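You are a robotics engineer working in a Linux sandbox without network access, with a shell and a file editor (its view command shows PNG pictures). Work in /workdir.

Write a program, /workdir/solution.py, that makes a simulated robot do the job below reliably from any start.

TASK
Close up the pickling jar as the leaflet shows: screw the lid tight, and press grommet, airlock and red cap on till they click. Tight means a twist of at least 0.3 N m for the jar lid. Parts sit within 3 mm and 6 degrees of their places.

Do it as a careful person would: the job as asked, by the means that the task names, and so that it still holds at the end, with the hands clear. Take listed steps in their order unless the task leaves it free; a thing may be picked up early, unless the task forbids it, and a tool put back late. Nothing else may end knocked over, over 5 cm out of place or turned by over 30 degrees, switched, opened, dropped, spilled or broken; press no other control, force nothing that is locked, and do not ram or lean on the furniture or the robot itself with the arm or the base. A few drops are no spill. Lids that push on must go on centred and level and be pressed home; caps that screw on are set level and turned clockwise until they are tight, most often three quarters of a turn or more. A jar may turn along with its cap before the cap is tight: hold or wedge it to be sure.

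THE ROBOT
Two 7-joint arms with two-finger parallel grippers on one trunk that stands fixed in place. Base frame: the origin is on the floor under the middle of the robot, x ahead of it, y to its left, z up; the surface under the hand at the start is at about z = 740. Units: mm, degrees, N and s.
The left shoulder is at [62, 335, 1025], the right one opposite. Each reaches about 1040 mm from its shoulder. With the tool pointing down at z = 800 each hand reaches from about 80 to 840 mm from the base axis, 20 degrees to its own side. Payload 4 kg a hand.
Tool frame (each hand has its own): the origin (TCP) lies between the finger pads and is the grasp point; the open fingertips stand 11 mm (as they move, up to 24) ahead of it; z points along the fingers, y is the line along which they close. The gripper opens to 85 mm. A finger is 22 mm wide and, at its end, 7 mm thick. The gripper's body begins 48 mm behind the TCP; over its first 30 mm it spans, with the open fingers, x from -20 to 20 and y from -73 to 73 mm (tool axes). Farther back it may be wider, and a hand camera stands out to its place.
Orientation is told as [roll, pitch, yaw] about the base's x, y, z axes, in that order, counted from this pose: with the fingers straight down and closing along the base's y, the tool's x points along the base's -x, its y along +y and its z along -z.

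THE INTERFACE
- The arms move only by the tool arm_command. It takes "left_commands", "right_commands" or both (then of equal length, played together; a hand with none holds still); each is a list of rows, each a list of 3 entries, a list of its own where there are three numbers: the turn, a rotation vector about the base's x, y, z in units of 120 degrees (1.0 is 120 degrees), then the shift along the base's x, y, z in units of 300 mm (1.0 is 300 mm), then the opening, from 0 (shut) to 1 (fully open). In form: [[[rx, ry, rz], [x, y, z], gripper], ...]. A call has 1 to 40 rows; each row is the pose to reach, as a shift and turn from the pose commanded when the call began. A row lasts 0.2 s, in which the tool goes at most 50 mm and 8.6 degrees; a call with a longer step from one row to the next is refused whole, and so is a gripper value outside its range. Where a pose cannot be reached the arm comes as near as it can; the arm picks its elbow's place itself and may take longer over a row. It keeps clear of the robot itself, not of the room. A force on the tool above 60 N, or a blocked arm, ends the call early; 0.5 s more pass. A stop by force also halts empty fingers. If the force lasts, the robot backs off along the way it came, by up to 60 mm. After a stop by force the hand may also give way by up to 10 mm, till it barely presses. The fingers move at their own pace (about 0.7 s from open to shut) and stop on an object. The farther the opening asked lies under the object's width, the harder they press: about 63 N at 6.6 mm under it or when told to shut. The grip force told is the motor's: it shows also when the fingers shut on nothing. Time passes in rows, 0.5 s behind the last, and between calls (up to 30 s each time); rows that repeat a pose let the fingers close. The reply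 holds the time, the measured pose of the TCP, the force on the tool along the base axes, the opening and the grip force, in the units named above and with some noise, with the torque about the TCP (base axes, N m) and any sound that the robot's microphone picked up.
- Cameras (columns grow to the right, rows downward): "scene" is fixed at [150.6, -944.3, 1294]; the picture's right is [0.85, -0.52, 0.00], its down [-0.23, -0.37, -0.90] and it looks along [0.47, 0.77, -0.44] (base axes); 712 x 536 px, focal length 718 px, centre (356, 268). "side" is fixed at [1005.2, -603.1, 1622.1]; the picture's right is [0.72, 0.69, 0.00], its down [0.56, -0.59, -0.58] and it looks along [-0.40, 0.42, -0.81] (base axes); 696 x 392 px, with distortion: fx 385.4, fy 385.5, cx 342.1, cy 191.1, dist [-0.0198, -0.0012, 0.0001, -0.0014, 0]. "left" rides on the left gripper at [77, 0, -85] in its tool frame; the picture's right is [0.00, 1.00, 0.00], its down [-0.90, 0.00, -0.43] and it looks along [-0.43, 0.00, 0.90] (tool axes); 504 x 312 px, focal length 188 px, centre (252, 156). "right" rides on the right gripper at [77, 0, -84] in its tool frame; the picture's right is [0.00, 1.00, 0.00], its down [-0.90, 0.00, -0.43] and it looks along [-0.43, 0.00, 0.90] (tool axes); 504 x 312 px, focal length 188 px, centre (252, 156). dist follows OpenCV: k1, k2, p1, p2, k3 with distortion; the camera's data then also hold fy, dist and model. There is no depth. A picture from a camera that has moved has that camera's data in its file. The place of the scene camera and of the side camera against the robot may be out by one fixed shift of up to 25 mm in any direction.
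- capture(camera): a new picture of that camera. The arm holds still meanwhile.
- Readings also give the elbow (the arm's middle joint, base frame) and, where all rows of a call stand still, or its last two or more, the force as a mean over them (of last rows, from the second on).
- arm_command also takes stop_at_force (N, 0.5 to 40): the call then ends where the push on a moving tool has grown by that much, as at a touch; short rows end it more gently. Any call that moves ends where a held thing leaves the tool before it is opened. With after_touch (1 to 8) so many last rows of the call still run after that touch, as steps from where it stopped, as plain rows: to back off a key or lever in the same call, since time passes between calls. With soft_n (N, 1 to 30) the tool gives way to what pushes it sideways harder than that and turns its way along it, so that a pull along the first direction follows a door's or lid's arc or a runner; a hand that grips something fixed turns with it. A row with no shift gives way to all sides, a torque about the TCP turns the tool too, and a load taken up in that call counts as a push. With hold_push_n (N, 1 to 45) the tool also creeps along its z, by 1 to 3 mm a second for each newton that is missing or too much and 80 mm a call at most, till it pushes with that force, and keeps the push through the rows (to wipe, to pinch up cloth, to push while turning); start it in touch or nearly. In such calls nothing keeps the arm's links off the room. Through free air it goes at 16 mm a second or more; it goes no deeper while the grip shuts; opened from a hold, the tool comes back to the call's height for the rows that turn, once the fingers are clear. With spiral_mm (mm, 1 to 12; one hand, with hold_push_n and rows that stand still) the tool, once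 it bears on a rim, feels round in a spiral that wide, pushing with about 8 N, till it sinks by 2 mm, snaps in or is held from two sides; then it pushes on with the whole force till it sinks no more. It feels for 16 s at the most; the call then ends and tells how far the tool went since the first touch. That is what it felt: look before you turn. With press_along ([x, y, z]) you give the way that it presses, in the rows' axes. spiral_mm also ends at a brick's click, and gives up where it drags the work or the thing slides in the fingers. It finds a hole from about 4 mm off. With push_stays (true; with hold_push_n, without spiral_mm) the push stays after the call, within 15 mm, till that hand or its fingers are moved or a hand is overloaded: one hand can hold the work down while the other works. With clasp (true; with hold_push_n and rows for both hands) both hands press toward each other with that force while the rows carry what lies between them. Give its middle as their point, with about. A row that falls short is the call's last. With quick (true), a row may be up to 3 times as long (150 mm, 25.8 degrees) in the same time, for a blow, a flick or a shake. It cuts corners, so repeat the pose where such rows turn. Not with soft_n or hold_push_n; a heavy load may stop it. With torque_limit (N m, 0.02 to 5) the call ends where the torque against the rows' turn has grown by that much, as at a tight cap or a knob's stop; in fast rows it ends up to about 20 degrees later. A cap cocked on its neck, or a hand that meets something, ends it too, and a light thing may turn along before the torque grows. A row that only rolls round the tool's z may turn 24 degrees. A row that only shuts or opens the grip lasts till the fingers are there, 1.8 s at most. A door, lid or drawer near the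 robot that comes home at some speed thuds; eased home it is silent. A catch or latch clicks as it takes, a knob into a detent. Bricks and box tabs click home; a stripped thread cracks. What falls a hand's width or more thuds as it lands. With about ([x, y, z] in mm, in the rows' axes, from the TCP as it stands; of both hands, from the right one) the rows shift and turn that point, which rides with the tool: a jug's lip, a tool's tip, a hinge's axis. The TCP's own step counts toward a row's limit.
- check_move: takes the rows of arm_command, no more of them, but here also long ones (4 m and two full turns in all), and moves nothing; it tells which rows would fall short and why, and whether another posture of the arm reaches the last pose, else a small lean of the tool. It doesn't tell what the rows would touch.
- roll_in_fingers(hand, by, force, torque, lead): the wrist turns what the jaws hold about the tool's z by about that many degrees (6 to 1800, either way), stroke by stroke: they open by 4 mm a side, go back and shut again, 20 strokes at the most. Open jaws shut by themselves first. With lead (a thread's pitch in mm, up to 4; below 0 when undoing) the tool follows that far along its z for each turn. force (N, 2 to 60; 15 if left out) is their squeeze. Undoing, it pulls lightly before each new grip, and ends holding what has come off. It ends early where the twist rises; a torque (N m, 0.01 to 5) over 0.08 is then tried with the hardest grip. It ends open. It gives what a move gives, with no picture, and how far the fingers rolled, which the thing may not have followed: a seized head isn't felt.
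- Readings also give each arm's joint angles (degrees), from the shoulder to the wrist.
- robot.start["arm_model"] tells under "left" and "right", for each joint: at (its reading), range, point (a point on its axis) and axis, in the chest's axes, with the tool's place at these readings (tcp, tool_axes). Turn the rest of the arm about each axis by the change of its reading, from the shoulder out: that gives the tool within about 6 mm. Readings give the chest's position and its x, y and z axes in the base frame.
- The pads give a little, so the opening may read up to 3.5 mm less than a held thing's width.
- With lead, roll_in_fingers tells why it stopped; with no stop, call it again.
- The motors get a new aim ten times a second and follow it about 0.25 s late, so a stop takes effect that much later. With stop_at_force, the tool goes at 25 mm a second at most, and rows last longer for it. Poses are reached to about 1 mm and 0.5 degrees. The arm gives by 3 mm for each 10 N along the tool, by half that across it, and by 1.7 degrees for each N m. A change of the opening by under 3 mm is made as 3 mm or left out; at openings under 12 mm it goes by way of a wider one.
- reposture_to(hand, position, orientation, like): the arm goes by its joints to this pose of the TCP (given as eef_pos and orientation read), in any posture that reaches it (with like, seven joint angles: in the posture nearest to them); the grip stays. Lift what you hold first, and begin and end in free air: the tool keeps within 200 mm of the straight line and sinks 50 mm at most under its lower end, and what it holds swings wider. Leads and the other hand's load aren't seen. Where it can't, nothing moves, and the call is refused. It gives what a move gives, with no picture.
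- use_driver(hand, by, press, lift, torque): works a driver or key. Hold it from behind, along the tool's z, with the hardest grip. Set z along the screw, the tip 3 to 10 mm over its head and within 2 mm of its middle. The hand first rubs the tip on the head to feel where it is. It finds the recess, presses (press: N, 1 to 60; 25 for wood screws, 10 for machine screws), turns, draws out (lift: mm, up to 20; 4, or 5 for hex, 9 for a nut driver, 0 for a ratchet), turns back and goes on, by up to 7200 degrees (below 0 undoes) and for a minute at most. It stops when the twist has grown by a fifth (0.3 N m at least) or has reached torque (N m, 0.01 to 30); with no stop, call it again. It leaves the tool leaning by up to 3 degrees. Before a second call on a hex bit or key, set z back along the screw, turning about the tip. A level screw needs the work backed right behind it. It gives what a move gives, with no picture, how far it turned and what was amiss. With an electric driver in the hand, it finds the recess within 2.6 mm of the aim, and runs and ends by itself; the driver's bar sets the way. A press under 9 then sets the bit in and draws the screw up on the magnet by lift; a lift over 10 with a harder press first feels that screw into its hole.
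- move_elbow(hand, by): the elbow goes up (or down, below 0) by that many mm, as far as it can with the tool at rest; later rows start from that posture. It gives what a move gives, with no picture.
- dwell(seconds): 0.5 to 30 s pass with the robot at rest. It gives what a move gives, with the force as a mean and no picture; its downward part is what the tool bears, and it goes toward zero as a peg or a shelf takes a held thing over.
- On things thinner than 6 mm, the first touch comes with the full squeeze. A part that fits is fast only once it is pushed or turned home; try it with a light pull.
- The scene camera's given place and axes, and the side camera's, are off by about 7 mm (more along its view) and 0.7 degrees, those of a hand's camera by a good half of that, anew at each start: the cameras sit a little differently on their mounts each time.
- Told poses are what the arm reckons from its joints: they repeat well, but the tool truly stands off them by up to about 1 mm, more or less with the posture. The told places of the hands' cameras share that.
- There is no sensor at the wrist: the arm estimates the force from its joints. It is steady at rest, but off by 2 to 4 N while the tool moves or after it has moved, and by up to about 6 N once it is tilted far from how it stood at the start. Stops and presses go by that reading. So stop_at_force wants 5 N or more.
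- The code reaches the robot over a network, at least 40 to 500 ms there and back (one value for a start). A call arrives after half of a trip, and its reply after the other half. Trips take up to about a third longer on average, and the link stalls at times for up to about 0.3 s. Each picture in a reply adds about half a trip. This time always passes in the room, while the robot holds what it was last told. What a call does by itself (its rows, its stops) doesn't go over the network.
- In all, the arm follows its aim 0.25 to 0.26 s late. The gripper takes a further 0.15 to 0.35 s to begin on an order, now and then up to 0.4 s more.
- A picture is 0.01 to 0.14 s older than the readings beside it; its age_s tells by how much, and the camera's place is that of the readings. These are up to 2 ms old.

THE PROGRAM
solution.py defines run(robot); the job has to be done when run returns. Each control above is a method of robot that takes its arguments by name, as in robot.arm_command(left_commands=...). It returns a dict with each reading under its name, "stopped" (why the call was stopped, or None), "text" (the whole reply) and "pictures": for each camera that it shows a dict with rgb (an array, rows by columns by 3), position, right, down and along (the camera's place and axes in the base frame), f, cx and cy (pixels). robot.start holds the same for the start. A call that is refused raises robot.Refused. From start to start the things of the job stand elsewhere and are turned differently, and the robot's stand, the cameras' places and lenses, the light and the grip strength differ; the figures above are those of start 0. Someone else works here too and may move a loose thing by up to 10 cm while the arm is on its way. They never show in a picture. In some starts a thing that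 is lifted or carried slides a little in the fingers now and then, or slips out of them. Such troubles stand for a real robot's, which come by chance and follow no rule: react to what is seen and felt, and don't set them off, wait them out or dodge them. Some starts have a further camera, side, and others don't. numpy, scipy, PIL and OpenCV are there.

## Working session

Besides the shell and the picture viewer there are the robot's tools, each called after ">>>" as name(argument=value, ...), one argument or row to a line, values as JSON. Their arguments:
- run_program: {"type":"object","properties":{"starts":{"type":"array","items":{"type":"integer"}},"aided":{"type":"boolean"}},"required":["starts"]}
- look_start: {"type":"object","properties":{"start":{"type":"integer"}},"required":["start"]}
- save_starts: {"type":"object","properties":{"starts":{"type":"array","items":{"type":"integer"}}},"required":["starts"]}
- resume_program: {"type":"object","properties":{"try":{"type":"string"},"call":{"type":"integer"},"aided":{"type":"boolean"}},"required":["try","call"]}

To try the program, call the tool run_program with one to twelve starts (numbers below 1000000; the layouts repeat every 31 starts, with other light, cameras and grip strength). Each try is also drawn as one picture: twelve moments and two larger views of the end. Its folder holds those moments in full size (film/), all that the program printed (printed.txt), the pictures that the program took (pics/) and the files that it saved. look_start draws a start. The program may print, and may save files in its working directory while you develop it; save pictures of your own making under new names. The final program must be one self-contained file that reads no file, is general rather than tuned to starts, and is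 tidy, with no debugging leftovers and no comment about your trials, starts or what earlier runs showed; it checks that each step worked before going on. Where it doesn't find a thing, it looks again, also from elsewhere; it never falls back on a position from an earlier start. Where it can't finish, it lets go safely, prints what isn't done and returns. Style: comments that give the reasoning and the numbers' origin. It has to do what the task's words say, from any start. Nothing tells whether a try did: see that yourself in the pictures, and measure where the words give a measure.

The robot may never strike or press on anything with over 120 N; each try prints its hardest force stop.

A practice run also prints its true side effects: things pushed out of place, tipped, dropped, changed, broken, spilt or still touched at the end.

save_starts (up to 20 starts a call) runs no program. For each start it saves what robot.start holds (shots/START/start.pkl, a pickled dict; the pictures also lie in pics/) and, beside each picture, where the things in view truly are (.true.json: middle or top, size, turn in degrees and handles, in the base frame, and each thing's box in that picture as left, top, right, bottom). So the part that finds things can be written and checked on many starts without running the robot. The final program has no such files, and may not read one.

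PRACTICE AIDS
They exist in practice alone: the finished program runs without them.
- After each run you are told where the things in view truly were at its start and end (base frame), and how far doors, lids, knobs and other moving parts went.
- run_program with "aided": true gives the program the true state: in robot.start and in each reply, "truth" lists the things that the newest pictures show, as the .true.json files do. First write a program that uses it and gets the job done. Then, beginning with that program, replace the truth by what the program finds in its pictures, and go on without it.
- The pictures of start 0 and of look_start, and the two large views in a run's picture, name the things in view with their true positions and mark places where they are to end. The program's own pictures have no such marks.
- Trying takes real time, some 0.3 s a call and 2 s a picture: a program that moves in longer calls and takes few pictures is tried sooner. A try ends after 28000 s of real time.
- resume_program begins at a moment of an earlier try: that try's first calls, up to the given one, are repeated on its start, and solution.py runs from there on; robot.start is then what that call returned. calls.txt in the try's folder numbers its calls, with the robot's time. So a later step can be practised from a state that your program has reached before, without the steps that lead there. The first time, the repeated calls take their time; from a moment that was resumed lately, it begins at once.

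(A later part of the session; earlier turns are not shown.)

View /workdir/v/scenes0.jpg

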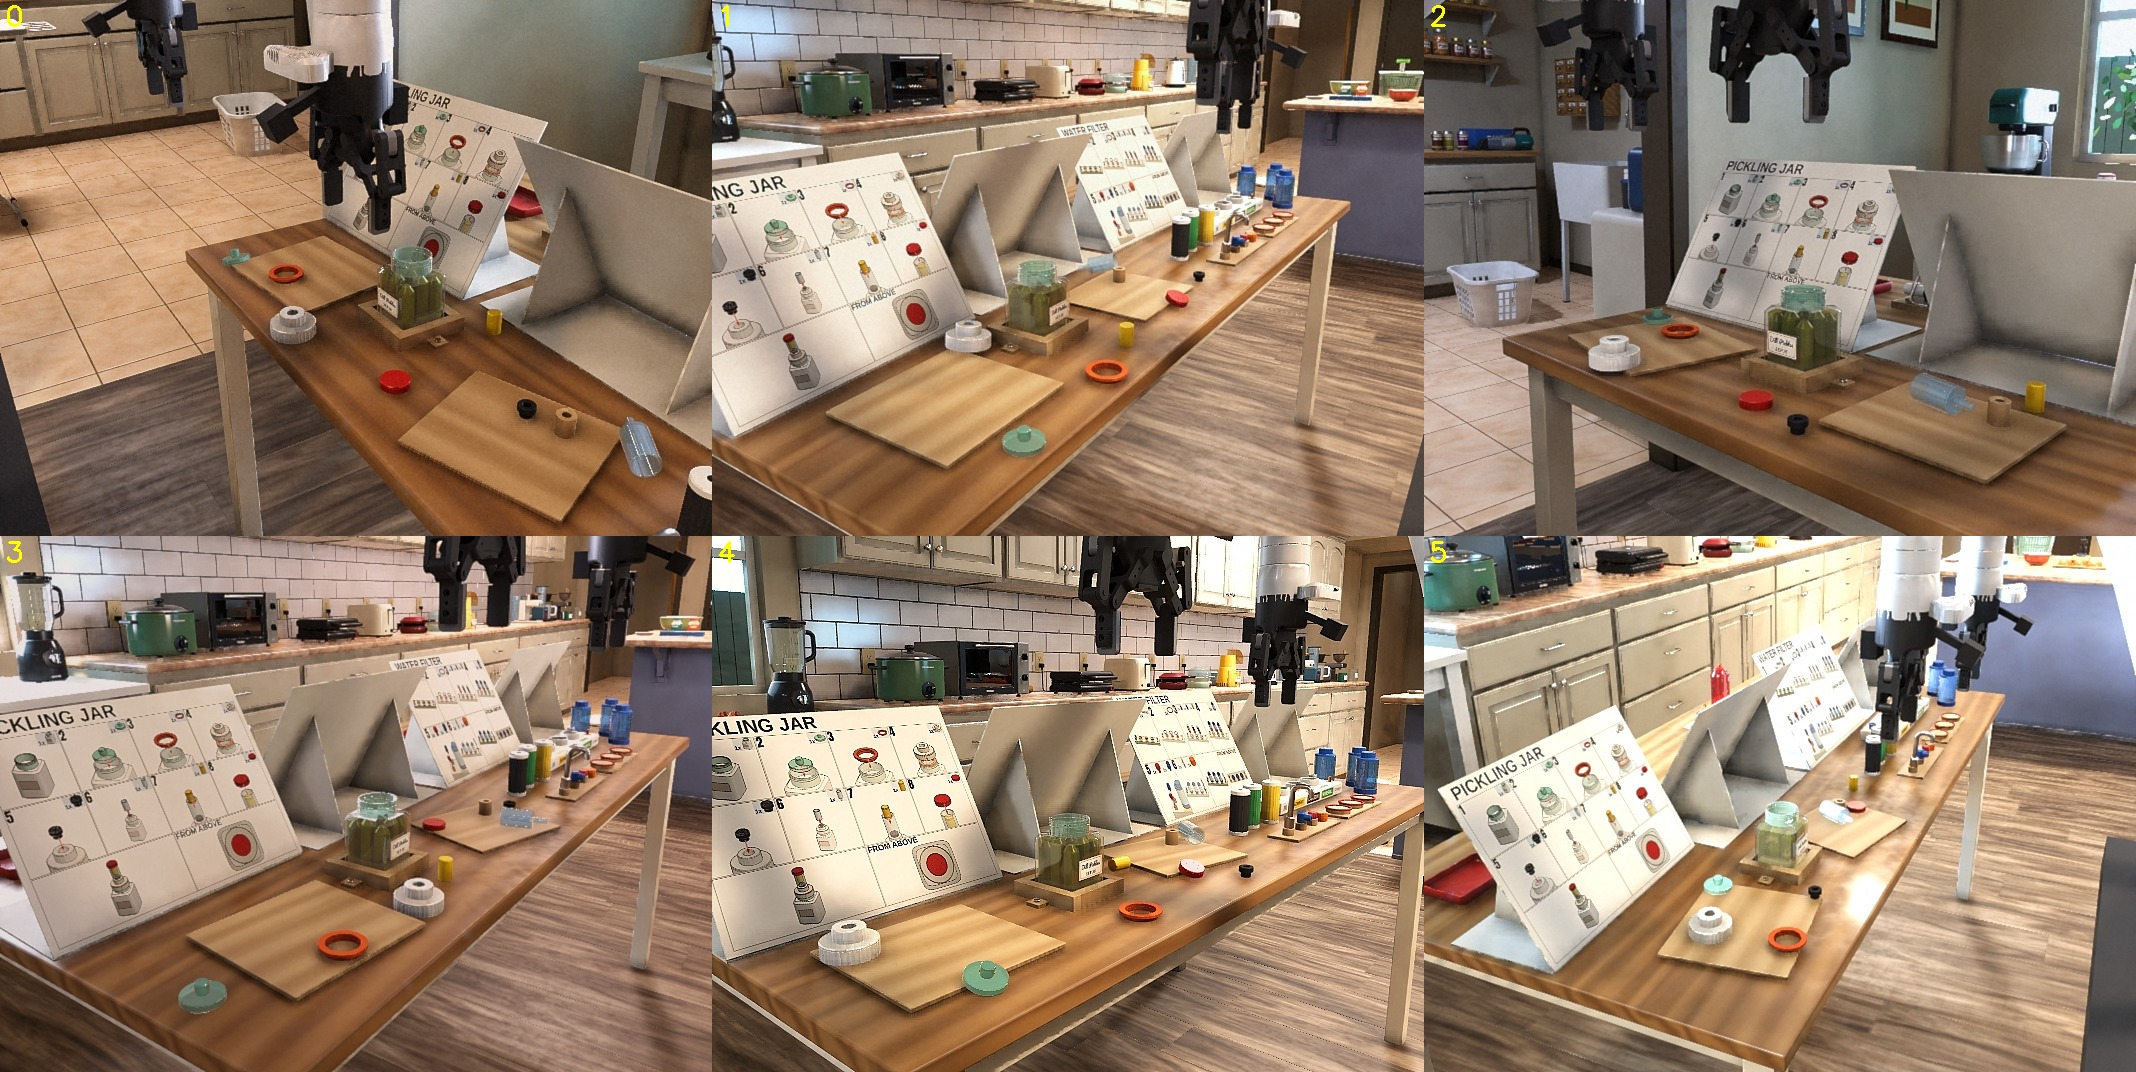

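View /workdir/v/scenes6.jpg

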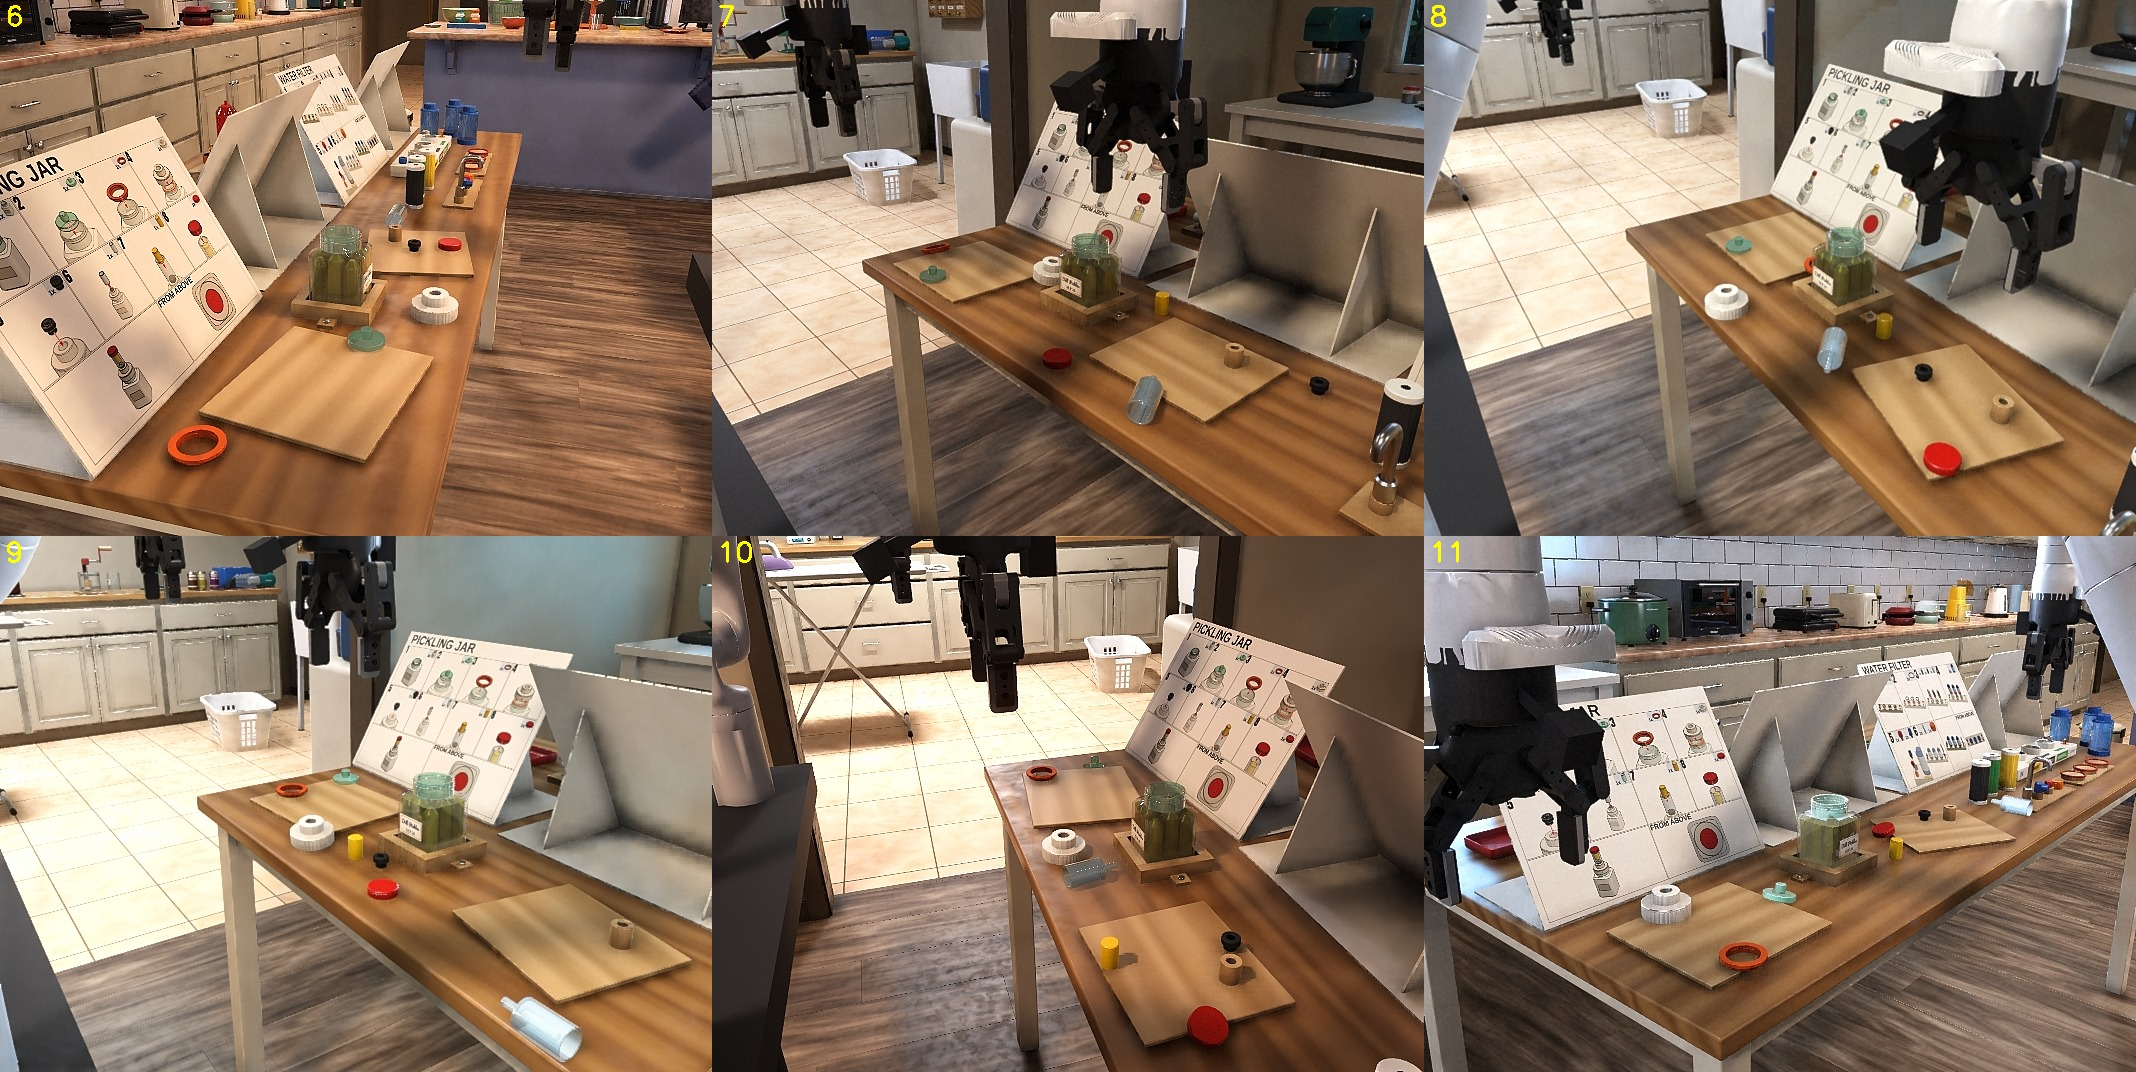

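```bash
cd /workdir; python3 -c "
import cv2,numpy as np
im=cv2.imread('shots/4/pics/000_scene.png')[150:430,0:310]
cv2.imwrite('v/a.png',cv2.resize(im,None,fx=4,fy=4,interpolation=cv2.INTER_CUBIC))
"; python3 - <<'E'
import pickle
a=pickle.load(open('/workdir/allt.pkl','rb'))
for s,T in a.items():
    for n in T:
        if n in('pickling jar leaflet','drain stopper','fittings board','tap knob','carbon cartridge','spout'): print(s,n,T[n]['centre'],T[n]['size'],T[n]['yaw'],T[n]['foot_top_z'])
E
```

```text
0 spout [576.0, -725.0, 801.0] [19.0, 53.0, 106.0] -90.0 [747.0, 855.0]
0 carbon cartridge [685.0, -695.0, 785.0] [38.0, 38.0, 90.0] -90.0 [740.0, 830.0]
1 spout [576.0, -625.0, 801.0] [19.0, 53.0, 106.0] -90.0 [747.0, 855.0]
1 carbon cartridge [685.0, -595.0, 785.0] [38.0, 38.0, 90.0] -90.0 [740.0, 830.0]
2 pickling jar leaflet [904.0, 116.0, 873.0] [420.0, 193.0, 265.0] -89.0 [740.0, 1005.0]
3 spout [576.0, -625.0, 801.0] [19.0, 53.0, 106.0] -90.0 [747.0, 855.0]
4 spout [576.0, -625.0, 801.0] [19.0, 53.0, 106.0] -90.0 [747.0, 855.0]
4 carbon cartridge [685.0, -595.0, 785.0] [38.0, 38.0, 90.0] -90.0 [740.0, 830.0]
4 fittings board [595.0, -710.0, 751.0] [220.0, 64.0, 22.0] -90.0 [740.0, 762.0]
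5 spout [576.0, -625.0, 801.0] [19.0, 53.0, 106.0] -90.0 [747.0, 855.0]
6 spout [576.0, -625.0, 801.0] [19.0, 53.0, 106.0] -90.0 [747.0, 855.0]
7 spout [576.0, -625.0, 801.0] [19.0, 53.0, 106.0] -90.0 [747.0, 855.0]
7 carbon cartridge [685.0, -595.0, 785.0] [38.0, 38.0, 90.0] -90.0 [740.0, 830.0]
7 fittings board [595.0, -710.0, 751.0] [220.0, 64.0, 22.0] -90.0 [740.0, 762.0]
8 spout [576.0, -625.0, 801.0] [19.0, 53.0, 106.0] -90.0 [747.0, 855.0]
8 carbon cartridge [685.0, -595.0, 785.0] [38.0, 38.0, 90.0] -90.0 [740.0, 830.0]
8 fittings board [595.0, -710.0, 751.0] [220.0, 64.0, 22.0] -90.0 [740.0, 762.0]
8 drain stopper [595.0, -740.0, 762.0] [18.0, 18.0, 26.0] -90.0 [748.0, 775.0]
8 tap knob [595.0, -790.0, 758.0] [25.0, 25.0, 19.0] -90.0 [748.0, 767.0]
10 spout [576.0, -625.0, 801.0] [19.0, 53.0, 106.0] -90.0 [747.0, 855.0]
11 spout [576.0, -625.0, 801.0] [19.0, 53.0, 106.0] -90.0 [747.0, 855.0]
11 carbon cartridge [685.0, -595.0, 785.0] [38.0, 38.0, 90.0] -90.0 [740.0, 830.0]
11 fittings board [595.0, -710.0, 751.0] [220.0, 64.0, 22.0] -90.0 [740.0, 762.0]
11 drain stopper [595.0, -740.0, 762.0] [18.0, 18.0, 26.0] -90.0 [748.0, 775.0]
13 spout [576.0, -625.0, 801.0] [19.0, 53.0, 106.0] -90.0 [747.0, 855.0]
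14 spout [576.0, -725.0, 801.0] [19.0, 53.0, 106.0] -90.0 [747.0, 855.0]
15 pickling jar leaflet [889.0, 116.0, 873.0] [420.0, 193.0, 265.0] -90.0 [740.0, 1005.0]
15 spout [576.0, -625.0, 801.0] [19.0, 53.0, 106.0] -90.0 [747.0, 855.0]
16 spout [576.0, -625.0, 801.0] [19.0, 53.0, 106.0] -90.0 [747.0, 855.0]
16 pickling jar leaflet [911.0, 125.0, 873.0] [420.0, 193.0, 265.0] -89.0 [740.0, 1005.0]
18 spout [576.0, -625.0, 801.0] [19.0, 53.0, 106.0] -90.0 [747.0, 855.0]
18 carbon cartridge [685.0, -595.0, 785.0] [38.0, 38.0, 90.0] -90.0 [740.0, 830.0]
18 fittings board [595.0, -710.0, 751.0] [220.0, 64.0, 22.0] -90.0 [740.0, 762.0]
18 drain stopper [595.0, -740.0, 762.0] [18.0, 18.0, 26.0] -90.0 [748.0, 775.0]
19 spout [576.0, -625.0, 801.0] [19.0, 53.0, 106.0] -90.0 [747.0, 855.0]
20 spout [576.0, -625.0, 801.0] [19.0, 53.0, 106.0] -90.0 [747.0, 855.0]
21 spout [576.0, -625.0, 801.0] [19.0, 53.0, 106.0] -90.0 [747.0, 855.0]
21 carbon cartridge [685.0, -595.0, 785.0] [38.0, 38.0, 90.0] -90.0 [740.0, 830.0]
22 spout [576.0, -625.0, 801.0] [19.0, 53.0, 106.0] -90.0 [747.0, 855.0]
22 carbon cartridge [685.0, -595.0, 785.0] [38.0, 38.0, 90.0] -90.0 [740.0, 830.0]
22 fittings board [595.0, -710.0, 751.0] [220.0, 64.0, 22.0] -90.0 [740.0, 762.0]
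22 drain stopper [595.0, -740.0, 762.0] [18.0, 18.0, 26.0] -90.0 [748.0, 775.0]
24 spout [576.0, -625.0, 801.0] [19.0, 53.0, 106.0] -90.0 [747.0, 855.0]
25 spout [576.0, -625.0, 801.0] [19.0, 53.0, 106.0] -90.0 [747.0, 855.0]
25 carbon cartridge [685.0, -595.0, 785.0] [38.0, 38.0, 90.0] -90.0 [740.0, 830.0]
26 spout [576.0, -625.0, 801.0] [19.0, 53.0, 106.0] -90.0 [747.0, 855.0]
27 spout [576.0, -625.0, 801.0] [19.0, 53.0, 106.0] -90.0 [747.0, 855.0]
27 carbon cartridge [685.0, -595.0, 785.0] [38.0, 38.0, 90.0] -90.0 [740.0, 830.0]
28 spout [576.0, -725.0, 801.0] [19.0, 53.0, 106.0] -90.0 [747.0, 855.0]
29 spout [576.0, -675.0, 801.0] [19.0, 53.0, 106.0] -90.0 [747.0, 855.0]
30 spout [576.0, -675.0, 801.0] [19.0, 53.0, 106.0] -90.0 [747.0, 855.0]
30 carbon cartridge [685.0, -645.0, 785.0] [38.0, 38.0, 90.0] -90.0 [740.0, 830.0]
```

View /workdir/v/a.png

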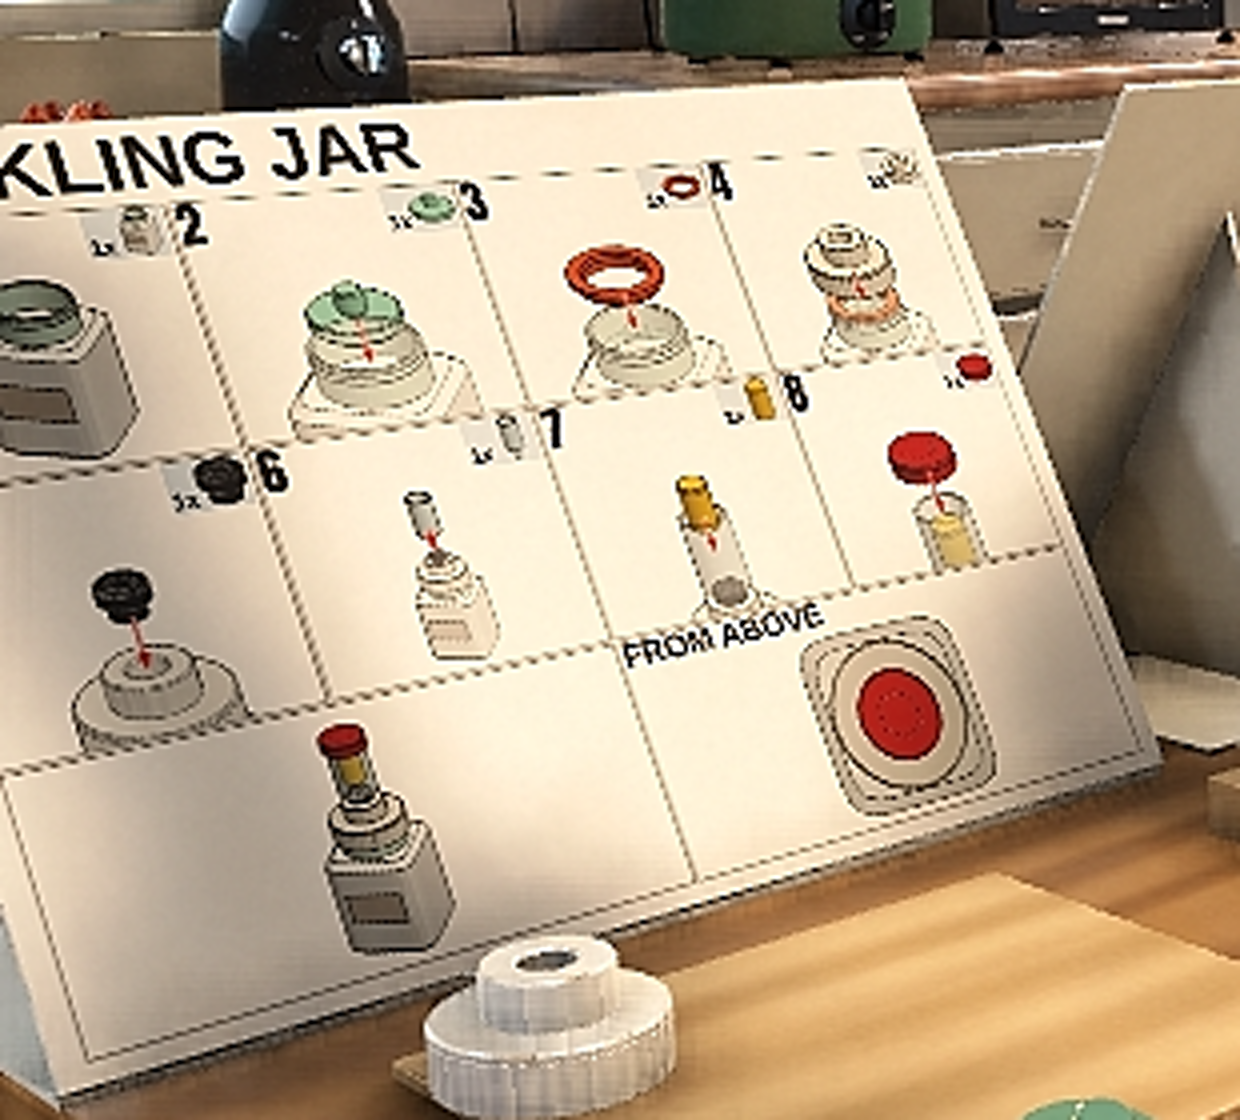

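```bash
cd /workdir
cat > solution.py <<'E'
import numpy as np, pickle, time
from scipy.spatial.transform import Rotation as Rot
R0=np.diag([-1.,1,-1])
def pose(r,h):
    return np.array(r[h+'_eef_pos']),Rot.from_euler('xyz',r[h+'_orientation'],degrees=True).as_matrix()@R0
def ori(roll=0,pitch=0,yaw=0): return Rot.from_euler('xyz',[roll,pitch,yaw],degrees=True).as_matrix()@R0
def run(robot):
    st={'r':robot.start}
    def move(h,p,R,g=1,**k):
        p0,Ra=pose(st['r'],h)
        d=np.array(p)-p0; w=Rot.from_matrix(R@Ra.T).as_rotvec(degrees=True)
        n=int(max(np.linalg.norm(d)/35,np.linalg.norm(w)/7,1))+1
        rows=[[list(w*i/n/120),list(d*i/n/300),g] for i in range(1,n+1)]
        t=time.time()
        r=robot.arm_command(**{h+'_commands':rows},**k); st['r']=r
        print('move',h,np.round(p),r[h+'_eef_pos'],r[h+'_orientation'],r['stopped'],list(r['pictures']),round(time.time()-t,2),r['time_s'])
        return r
    def cap(c):
        t=time.time(); r=robot.capture(camera=c); print('cap',c,list(r.keys()),round(time.time()-t,2)); return r
    print(robot.start.get('truth'))
    r=move('right',[560,-300,930],ori()); print(r['text'])
    r=cap('right'); print(r['text'])
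    rows=[[[0,0,0],[140/300,200/300,z/300],1] for z in (0,30,60,90,120)]
    print(robot.check_move(right_commands=rows))
    move('right',[560,-200,930],ori())
    move('right',[700,-200,900],ori()); cap('right')
    move('right',[700,-200,930],ori())
    move('right',[686,-463,900],ori())
    move('right',[686,-463,790],ori()); cap('right')
    move('right',[740,-560,810],ori()); cap('right')
    move('right',[594,-319,820],ori())
    move('right',[594,-319,780],ori()); cap('right')
    move('right',[594,-319,850],ori())
    move('right',[541,-130,850],ori());
    move('right',[541,-130,810],ori()); cap('right')
    move('right',[500,-330,950],ori())
    move('left',[604,24,850],ori())
    move('left',[604,24,785],ori()); cap('left')
    move('left',[558,132,800],ori()); cap('left')
    move('left',[600,110,950],ori(0,-45,0))
    move('left',[740,110,880],ori(0,-45,0)); cap('left')
E
```

```text
(no output)
```

>>> run_program(
  starts=[0],
  aided=true,
)

```text
start 0: the program ran to its end; ended at 29 s after 28 calls; force stops 0; side effects: none; picture: runs/004_start0/film.png
truly, at the start (base frame, mm): glass weight middle [558.0, 132.0, 757.0], turned -83.0 degrees; jar gasket middle [604.0, 24.0, 753.0], turned -100.0 degrees; float cup middle [790.0, -284.0, 756.0], turned -157.0 degrees; jar lid middle [541.0, -130.0, 757.0], turned 109.0 degrees; grommet middle [686.0, -463.0, 756.0], turned 171.0 degrees; airlock middle [751.0, -572.0, 757.0], turned -16.0 degrees; airlock cap middle [594.0, -319.0, 746.0], turned -33.0 degrees; airlock board middle [649.0, -481.0, 757.0], turned -70.0 degrees; pickling jar middle [700.0, -200.0, 797.0], turned -90.0 degrees; lid board middle [655.0, 24.0, 744.0], turned -83.0 degrees; spout middle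 [576.0, -725.0, 801.0], turned -90.0 degrees; carbon cartridge middle [685.0, -695.0, 785.0], turned -90.0 degrees
truly, at the end (base frame, mm): glass weight middle [558.0, 132.0, 757.0], turned -83.0 degrees; jar gasket middle [604.0, 24.0, 753.0], turned -100.0 degrees; float cup middle [790.0, -284.0, 756.0], turned -157.0 degrees; jar lid middle [541.0, -130.0, 757.0], turned 109.0 degrees; grommet middle [686.0, -463.0, 756.0], turned 171.0 degrees; airlock middle [751.0, -572.0, 757.0], turned -16.0 degrees; airlock cap middle [594.0, -319.0, 746.0], turned -33.0 degrees; pickling jar leaflet middle [896.0, 25.0, 873.0], turned -88.0 degrees; lid board middle [655.0, 24.0, 744.0], turned -83.0 degrees; pickling jar middle [700.0, -200.0, 797.0], turned -90.0 degrees; airlock board middle [649.0, -481.0, 757.0], turned -70.0 degrees; spout middle [576.0, -725.0, 801.0], turned -90.0 degrees; carbon cartridge middle [685.0, -695.0, 785.0], turned -90.0 degrees
0, 24.0, 744.0], 'size': [220.0, 200.0, 8.0], 'yaw': -83.0, 'tilt': 0, 'foot_top_z': [740.0, 748.0]}, {'name': 'valve leaflet', 'centre': [921.0, -420.0, 873.0], 'size': [420.0, 193.0, 265.0], 'yaw': 90.0, 'tilt': 0, 'foot_top_z': [740.0, 1005.0]}, {'name': 'carbon cartridge', 'centre': [685.0, -695.0, 785.0], 'size': [38.0, 38.0, 90.0], 'yaw': -90.0, 'tilt': 0, 'foot_top_z': [740.0, 830.0]}, {'name': 'spout', 'centre': [576.0, -725.0, 801.0], 'size': [19.0, 53.0, 106.0], 'yaw': -90.0, 'tilt': 3, 'foot_top_z': [747.0, 855.0]}], 'pictures': {}}
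move right [ 560 -200  930] [560.0, -199.3, 929.2] [-0.3, 0.0, 0.1] None [] 3.81 2.6
move right [ 700 -200  900] [699.2, -200.3, 900.4] [0.3, 0.1, 0.0] None [] 4.96 4.2
cap right ['stopped', 'text', 'taken', 'truth', 'pictures'] 0.94
move right [ 700 -200  930] [700.8, -200.0, 930.7] [0.4, 0.0, -0.1] None [] 4.32 5.2
move right [ 686 -463  900] [686.5, -462.5, 898.9] [0.0, -0.2, 0.1] None [] 10.01 7.4
move right [ 686 -463  790] [685.6, -464.2, 791.3] [-0.2, -0.2, -0.1] None [] 6.01 8.7
cap right ['stopped', 'text', 'taken', 'truth', 'pictures'] 0.89
move right [ 740 -560  810] [739.5, -558.9, 809.3] [-0.2, 0.1, 0.0] None [] 4.71 10.2
cap right ['stopped', 'text', 'taken', 'truth', 'pictures'] 0.97
move right [ 594 -319  820] [593.8, -320.4, 819.9] [-0.1, 0.1, -0.1] None [] 6.85 12.7
move right [ 594 -319  780] [595.0, -318.8, 779.9] [0.2, -0.3, 0.0] None [] 2.37 13.7
cap right ['stopped', 'text', 'taken', 'truth', 'pictures'] 0.81
move right [ 594 -319  850] [593.5, -318.8, 850.5] [0.1, 0.3, 0.0] None [] 2.74 15.1
move right [ 541 -130  850] [540.8, -130.6, 849.3] [-0.5, -0.1, -0.2] None [] 4.33 16.8
move right [ 541 -130  810] [540.9, -130.0, 809.8] [0.4, 0.1, 0.4] None [] 3.21 17.9
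cap right ['stopped', 'text', 'taken', 'truth', 'pictures'] 0.77
move right [ 500 -330  950] [499.9, -329.5, 950.8] [0.3, 0.0, 0.1] None [] 5.17 20.1
move left [604  24 850] [604.1, 23.7, 850.5] [0.1, 0.1, 0.0] None [] 4.47 22.2
move left [604  24 785] [603.7, 24.4, 785.2] [0.0, -0.1, 0.0] None [] 3.18 23.2
cap left ['stopped', 'text', 'taken', 'truth', 'pictures'] 0.76
move left [558 132 800] [558.0, 132.0, 799.5] [0.0, 0.0, 0.0] None [] 3.68 24.7
cap left ['stopped', 'text', 'taken', 'truth', 'pictures'] 0.78
move left [600 110 950] [600.0, 109.9, 949.6] [-0.4, -44.9, 0.2] None [] 4.88 26.9
move left [740 110 880] [739.9, 109.3, 880.0] [0.0, -44.8, 0.0] None [] 4.69 28.4
cap left ['stopped', 'text', 'taken', 'truth', 'pictures'] 1.46
```

```bash
cd /workdir; ls runs/004_start0 runs/004_start0/pics; cut -c1-700 runs/004_start0/printed.txt | sed -n 2,45p; cat runs/004_start0/calls.txt | head -8
```

```text
runs/004_start0:
calls.txt
film
film.png
pics
printed.txt
solution.py

runs/004_start0/pics:
000_left.json
000_left.png
000_right.json
000_right.png
000_scene.json
000_scene.png
000_side.json
000_side.png
002_right.json
002_right.png
006_right.json
006_right.png
011_right.json
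011_right.png
013_right.json
013_right.png
017_right.json
017_right.png
022_right.json
022_right.png
027_left.json
027_left.png
029_left.json
029_left.png
033_left.json
033_left.png
move right [ 560 -300  930] [559.9, -300.1, 930.1] [-0.1, 0.1, 0.0] None [] 3.85 1.4
time_s: 1.4
left_eef_pos: [453.9, 72.4, 1065.3]
left_orientation: [0.0, 0.0, 0.0]
left_contact_force: [0.2, 0.2, 0.1]
left_torque: [-0.01, 0.01, 0.03]
left_grip_width: 85.3
left_grip_force: 0.1
left_joint angles: [20.3, 23.6, -20.1, 74.5, 8.0, 83.2, 140.2]
left_elbow: [217.9, 277.0, 1411.1]
right_eef_pos: [559.9, -300.1, 930.1]
right_orientation: [-0.1, 0.1, 0.0]
right_contact_force: [1.3, -0.5, 1.0]
right_torque: [-0.05, 0.26, -0.03]
right_grip_width: 85.3
right_grip_force: 0.1
right_joint angles: [31.6, 37.5, 48.0, 86.6, -28.9, 68.9, -159.0]
right_elbow: [284.9, -200.0, 1356.3]
right joints allow a turn about the tool's z of: [40.0, -360.0]
chest position: [0.1, -0.1, 1024.7]
chest axes: [[1.0, 0.0001, 0.0], [-0.0001, 1.0, 0.0], [0.0, 0.0, 1.0]]
cap right ['stopped', 'text', 'taken', 'truth', 'pictures'] 0.89
taken
{'stopped': None, 'text': 'right hand would fall short: row 1, 2, 3, 4, 5 (row 1: joint 7 at its end (1 is at the shoulder); short by 21.0 mm and 0.0 degrees; no clear posture reaches the last pose from here; it does with the tool turned by [21.0, -21.0, 0.0] degrees about the base axes)', 'right hand would fall short': 'row 1, 2, 3, 4, 5 (row 1: joint 7 at its end (1 is at the shoulder); short by 21.0 mm and 0.0 degrees; no clear posture reaches the last pose from here; it does with the tool turned by [21.0, -21.0, 0.0] degrees about the base axes)', 'truth': [{'name': 'glass weight', 'centre': [558.0, 132.0, 757.0], 'size': [49.0, 49.0, 22.0], 'yaw': -83.0, 'tilt': 16, 'foot_top_z': [739.0
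move right [ 560 -200  930] [560.0, -199.3, 929.2] [-0.3, 0.0, 0.1] None [] 3.81 2.6
move right [ 700 -200  900] [699.2, -200.3, 900.4] [0.3, 0.1, 0.0] None [] 4.96 4.2
cap right ['stopped', 'text', 'taken', 'truth', 'pictures'] 0.94
move right [ 700 -200  930] [700.8, -200.0, 930.7] [0.4, 0.0, -0.1] None [] 4.32 5.2
move right [ 686 -463  900] [686.5, -462.5, 898.9] [0.0, -0.2, 0.1] None [] 10.01 7.4
move right [ 686 -463  790] [685.6, -464.2, 791.3] [-0.2, -0.2, -0.1] None [] 6.01 8.7
cap right ['stopped', 'text', 'taken', 'truth', 'pictures'] 0.89
move right [ 740 -560  810] [739.5, -558.9, 809.3] [-0.2, 0.1, 0.0] None [] 4.71 10.2
cap right ['stopped', 'text', 'taken', 'truth', 'pictures'] 0.97
move right [ 594 -319  820] [593.8, -320.4, 819.9] [-0.1, 0.1, -0.1] None [] 6.85 12.7
move right [ 594 -319  780] [595.0, -318.8, 779.9] [0.2, -0.3, 0.0] None [] 2.37 13.7
cap right ['stopped', 'text', 'taken', 'truth', 'pictures'] 0.81
move right [ 594 -319  850] [593.5, -318.8, 850.5] [0.1, 0.3, 0.0] None [] 2.74 15.1
move right [ 541 -130  850] [540.8, -130.6, 849.3] [-0.5, -0.1, -0.2] None [] 4.33 16.8
move right [ 541 -130  810] [540.9, -130.0, 809.8] [0.4, 0.1, 0.4] None [] 3.21 17.9
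cap right ['stopped', 'text', 'taken', 'truth', 'pictures'] 0.77
move right [ 500 -330  950] [499.9, -329.5, 950.8] [0.3, 0.0, 0.1] None [] 5.17 20.1
move left [604  24 850] [604.1, 23.7, 850.5] [0.1, 0.1, 0.0] None [] 4.47 22.2
move left [604  24 785] [603.7, 24.4, 785.2] [0.0, -0.1, 0.0] None [] 3.18 23.2
cap left ['stopped', 'text', 'taken', 'truth', 'pictures'] 0.76
1 1.4 s arm_command
2 1.4 s capture
3 1.5 s check_move
4 2.6 s arm_command
5 4.2 s arm_command
6 4.2 s capture
7 5.2 s arm_command
8 7.4 s arm_command
```

```bash
cd /workdir; cat > mont.py <<'E'
import sys,cv2,numpy as np
# usage: mont.py out cols scale files...   (file may be path:x0,y0,x1,y1)
out,cols,sc=sys.argv[1],int(sys.argv[2]),float(sys.argv[3])
ims=[]
for f in sys.argv[4:]:
    p,*c=f.split(':'); im=cv2.imread(p)
    if c: x0,y0,x1,y1=map(int,c[0].split(',')); im=im[y0:y1,x0:x1]
    im=cv2.resize(im,None,fx=sc,fy=sc,interpolation=cv2.INTER_CUBIC if sc>=1 else cv2.INTER_AREA)
    cv2.putText(im,p.split('/')[-1][:-4],(3,14),0,0.5,(0,255,255),1); ims.append(im)
H=max(i.shape[0] for i in ims);W=max(i.shape[1] for i in ims)
ims=[cv2.copyMakeBorder(i,0,H-i.shape[0],0,W-i.shape[1],0) for i in ims]
while len(ims)%cols: ims.append(ims[0]*0)
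cv2.imwrite(out,np.vstack([np.hstack(ims[i:i+cols]) for i in range(0,len(ims),cols)]))
E
cd runs/004_start0/pics; python3 ../../../mont.py /workdir/v/a.png 3 1.3 002_right.png 006_right.png 011_right.png 013_right.png 017_right.png 022_right.png 027_left.png 029_left.png 033_left.png
```

```text
(no output)
```

View /workdir/v/a.png

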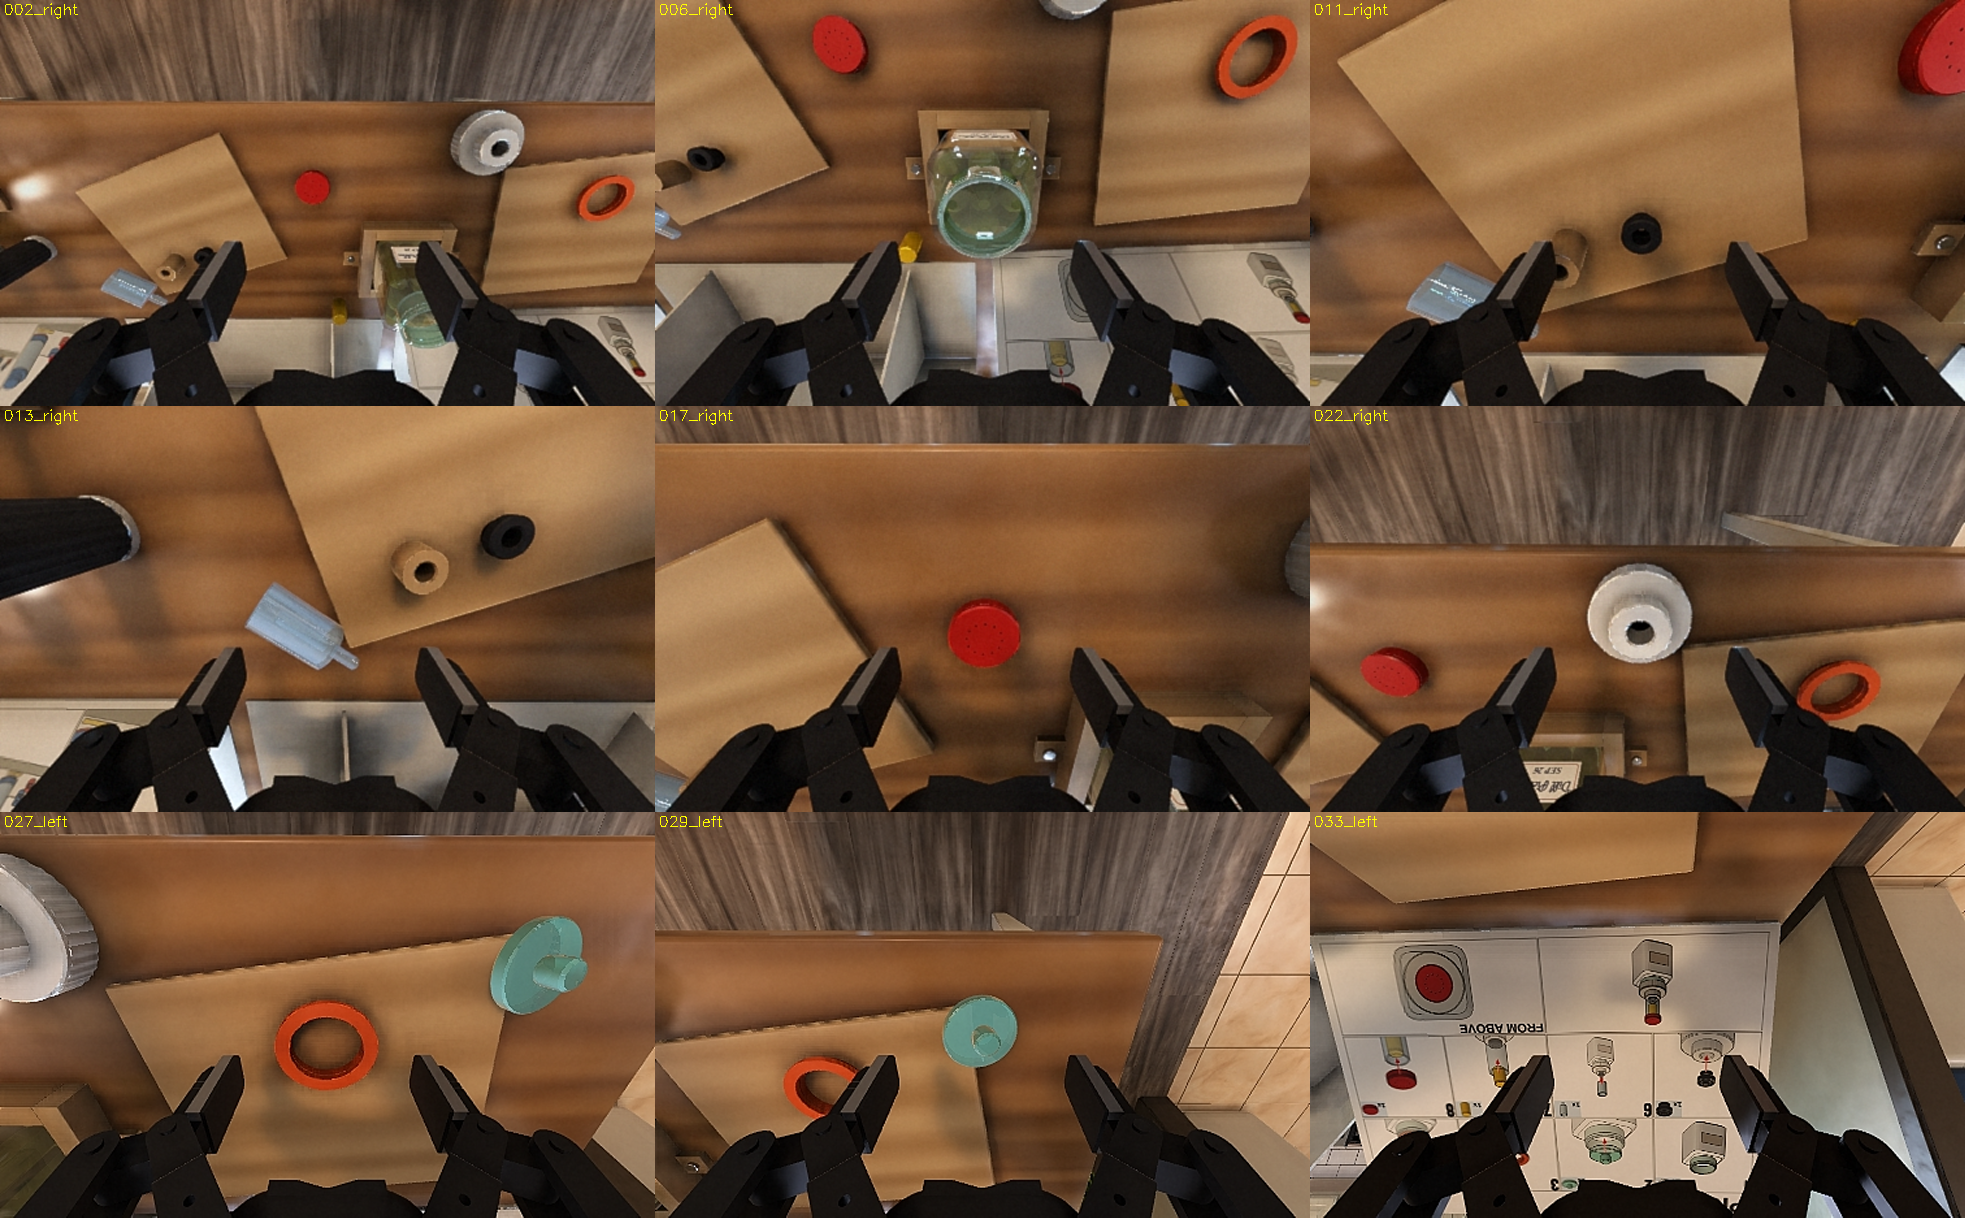

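```bash
cd /workdir
cat > lib0.py <<'E'
import numpy as np, pickle, time
from scipy.spatial.transform import Rotation as Rot
R0=np.diag([-1.,1,-1])
def rv(v): return Rot.from_rotvec(np.asarray(v,float),degrees=True).as_matrix()
def ori(yaw=0,tilt=0,az=0):
    "tool z tips by tilt toward azimuth az"
    a=np.radians(az)
    return rv(np.array([np.sin(a),-np.cos(a),0])*tilt)@rv([0,0,yaw])@R0
def pose(r,h):
    return np.array(r[h+'_eef_pos']),Rot.from_euler('xyz',r[h+'_orientation'],degrees=True).as_matrix()@R0
def split(R,near):
    z=R[:,2]; ax=np.cross([0,0,-1.],z); s=np.linalg.norm(ax)
    lean=ax/s*np.degrees(np.arctan2(s,-z[2])) if s>1e-9 else np.zeros(3)
    Y=rv(-lean)@R@R0; yaw=np.degrees(np.arctan2(Y[1,0],Y[0,0]))
    return lean,(yaw-near+180)%360-180+near
class Rig:
    def __init__(s,robot):
        s.robot=robot; s.r=robot.start; s.cmd={h:pose(s.r,h) for h in('left','right')}
        s.g={h:s.r[h+'_grip_width']/85.3 for h in('left','right')}; s.g={h:min(1,max(0,v)) for h,v in s.g.items()}
        s.log=[]; s.truth={t['name']:t for t in robot.start.get('truth',[])}
    def rows(s,h,p,R,step=45,turn=8):
        p0,Ra=s.cmd[h]; l0,y0=split(Ra,155); l1,y1=split(R,155)
        n=int(max(np.linalg.norm(p-p0)/step,(abs(y1-y0)+np.linalg.norm(l1-l0))/turn))+1
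        return [(p0+(p-p0)*t,rv(l0+(l1-l0)*t)@rv([0,0,y0+(y1-y0)*t])@R0) for t in np.arange(1,n+1)/n]
    def play(s,paths,**k):
        n=max(len(v) for v in paths.values())
        paths={h:v+[v[-1]]*(n-len(v)) for h,v in paths.items()}
        for i in range(0,n,20):
            a={}
            for h,v in paths.items():
                p0,Ra=s.cmd[h]
                a[h+'_commands']=[[list(Rot.from_matrix(R@Ra.T).as_rotvec(degrees=True)/120),list((p-p0)/300),s.g[h]] for p,R in v[i:i+20]]
                s.cmd[h]=v[i:i+20][-1]
            s.r=r=s.robot.arm_command(**a,**k)
            if r['stopped'] or 'hold_push_n' in k:
                for h in paths: s.cmd[h]=pose(r,h)
                break
        extra={a:b for a,b in r.items() if not a.startswith(('left_','right_','chest','text','truth','pictures','left j','right j')) and b is not None}
        for h in paths: print(h,np.round(paths[h][-1][0],1),r[h+'_eef_pos'],r[h+'_orientation'],'F',r[h+'_contact_force'],'T',r[h+'_torque'],'w',r[h+'_grip_width'],r[h+'_grip_force'],extra)
        return r
    def move(s,h,p=None,R=None,step=45,turn=8,**k):
        p=s.cmd[h][0] if p is None else np.array(p,float); R=s.cmd[h][1] if R is None else R
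        return s.play({h:s.rows(h,p,R,step,turn)},**k)
    def by(s,h,d,**k): return s.move(h,s.cmd[h][0]+d,**k)
    def grip(s,h,w):
        s.g[h]=w/85; return s.play({h:[s.cmd[h]]})
    def cap(s,c,tag=''):
        r=s.robot.capture(camera=c)
        for t in r.get('truth',[]): s.truth[t['name']]=t
        s.log.append(dict(tag=tag,cam=c,pic=r['pictures'][c],left=pose(s.r,'left'),right=pose(s.r,'right'),w={h:s.r[h+'_grip_width'] for h in('left','right')},truth=r.get('truth')))
        pickle.dump(s.log,open('log.pkl','wb')); return r
E
cat > e2.py <<'E'
def run(robot):
    g=Rig(robot); T=g.truth
    C=lambda n: np.array(T[n]['centre'])
    # left = viewer, looking toward -y, camera on top
    VL=ori(90,65,-90)
    g.play({'left':g.rows('left',np.array([520,60,930.]),VL),'right':g.rows('right',np.array([560,-300,900.]),ori(90))})
    def show(name,z,w=0,yaw=90,dx=0,dy=0):
        c=C(name)+[dx,dy,0]
        g.move('right',[c[0],c[1],840],ori(yaw)); g.move('right',[c[0],c[1],z],step=25); g.grip('right',w); g.cap('right',name+' held low')
        g.move('right',[c[0],c[1],900]); g.move('right',[520,-90,1010],ori(90)); g.cap('right',name+' held')
        g.move('right',[520,-25,1030],ori(90)); g.cap('left',name+' side')
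        g.move('right',[520,-25,1030],ori(90,50,90)); g.cap('left',name+' below')
        g.move('right',[520,-120,1010],ori(90));
        g.move('right',[c[0],c[1],900],ori(yaw)); g.move('right',[c[0],c[1],z+1]); g.grip('right',85); g.move('right',[c[0],c[1],900])
    show('airlock cap',766)
    show('grommet',779)
    show('jar lid',783)
E
cat lib0.py e2.py > solution.py
```

```text
(no output)
```

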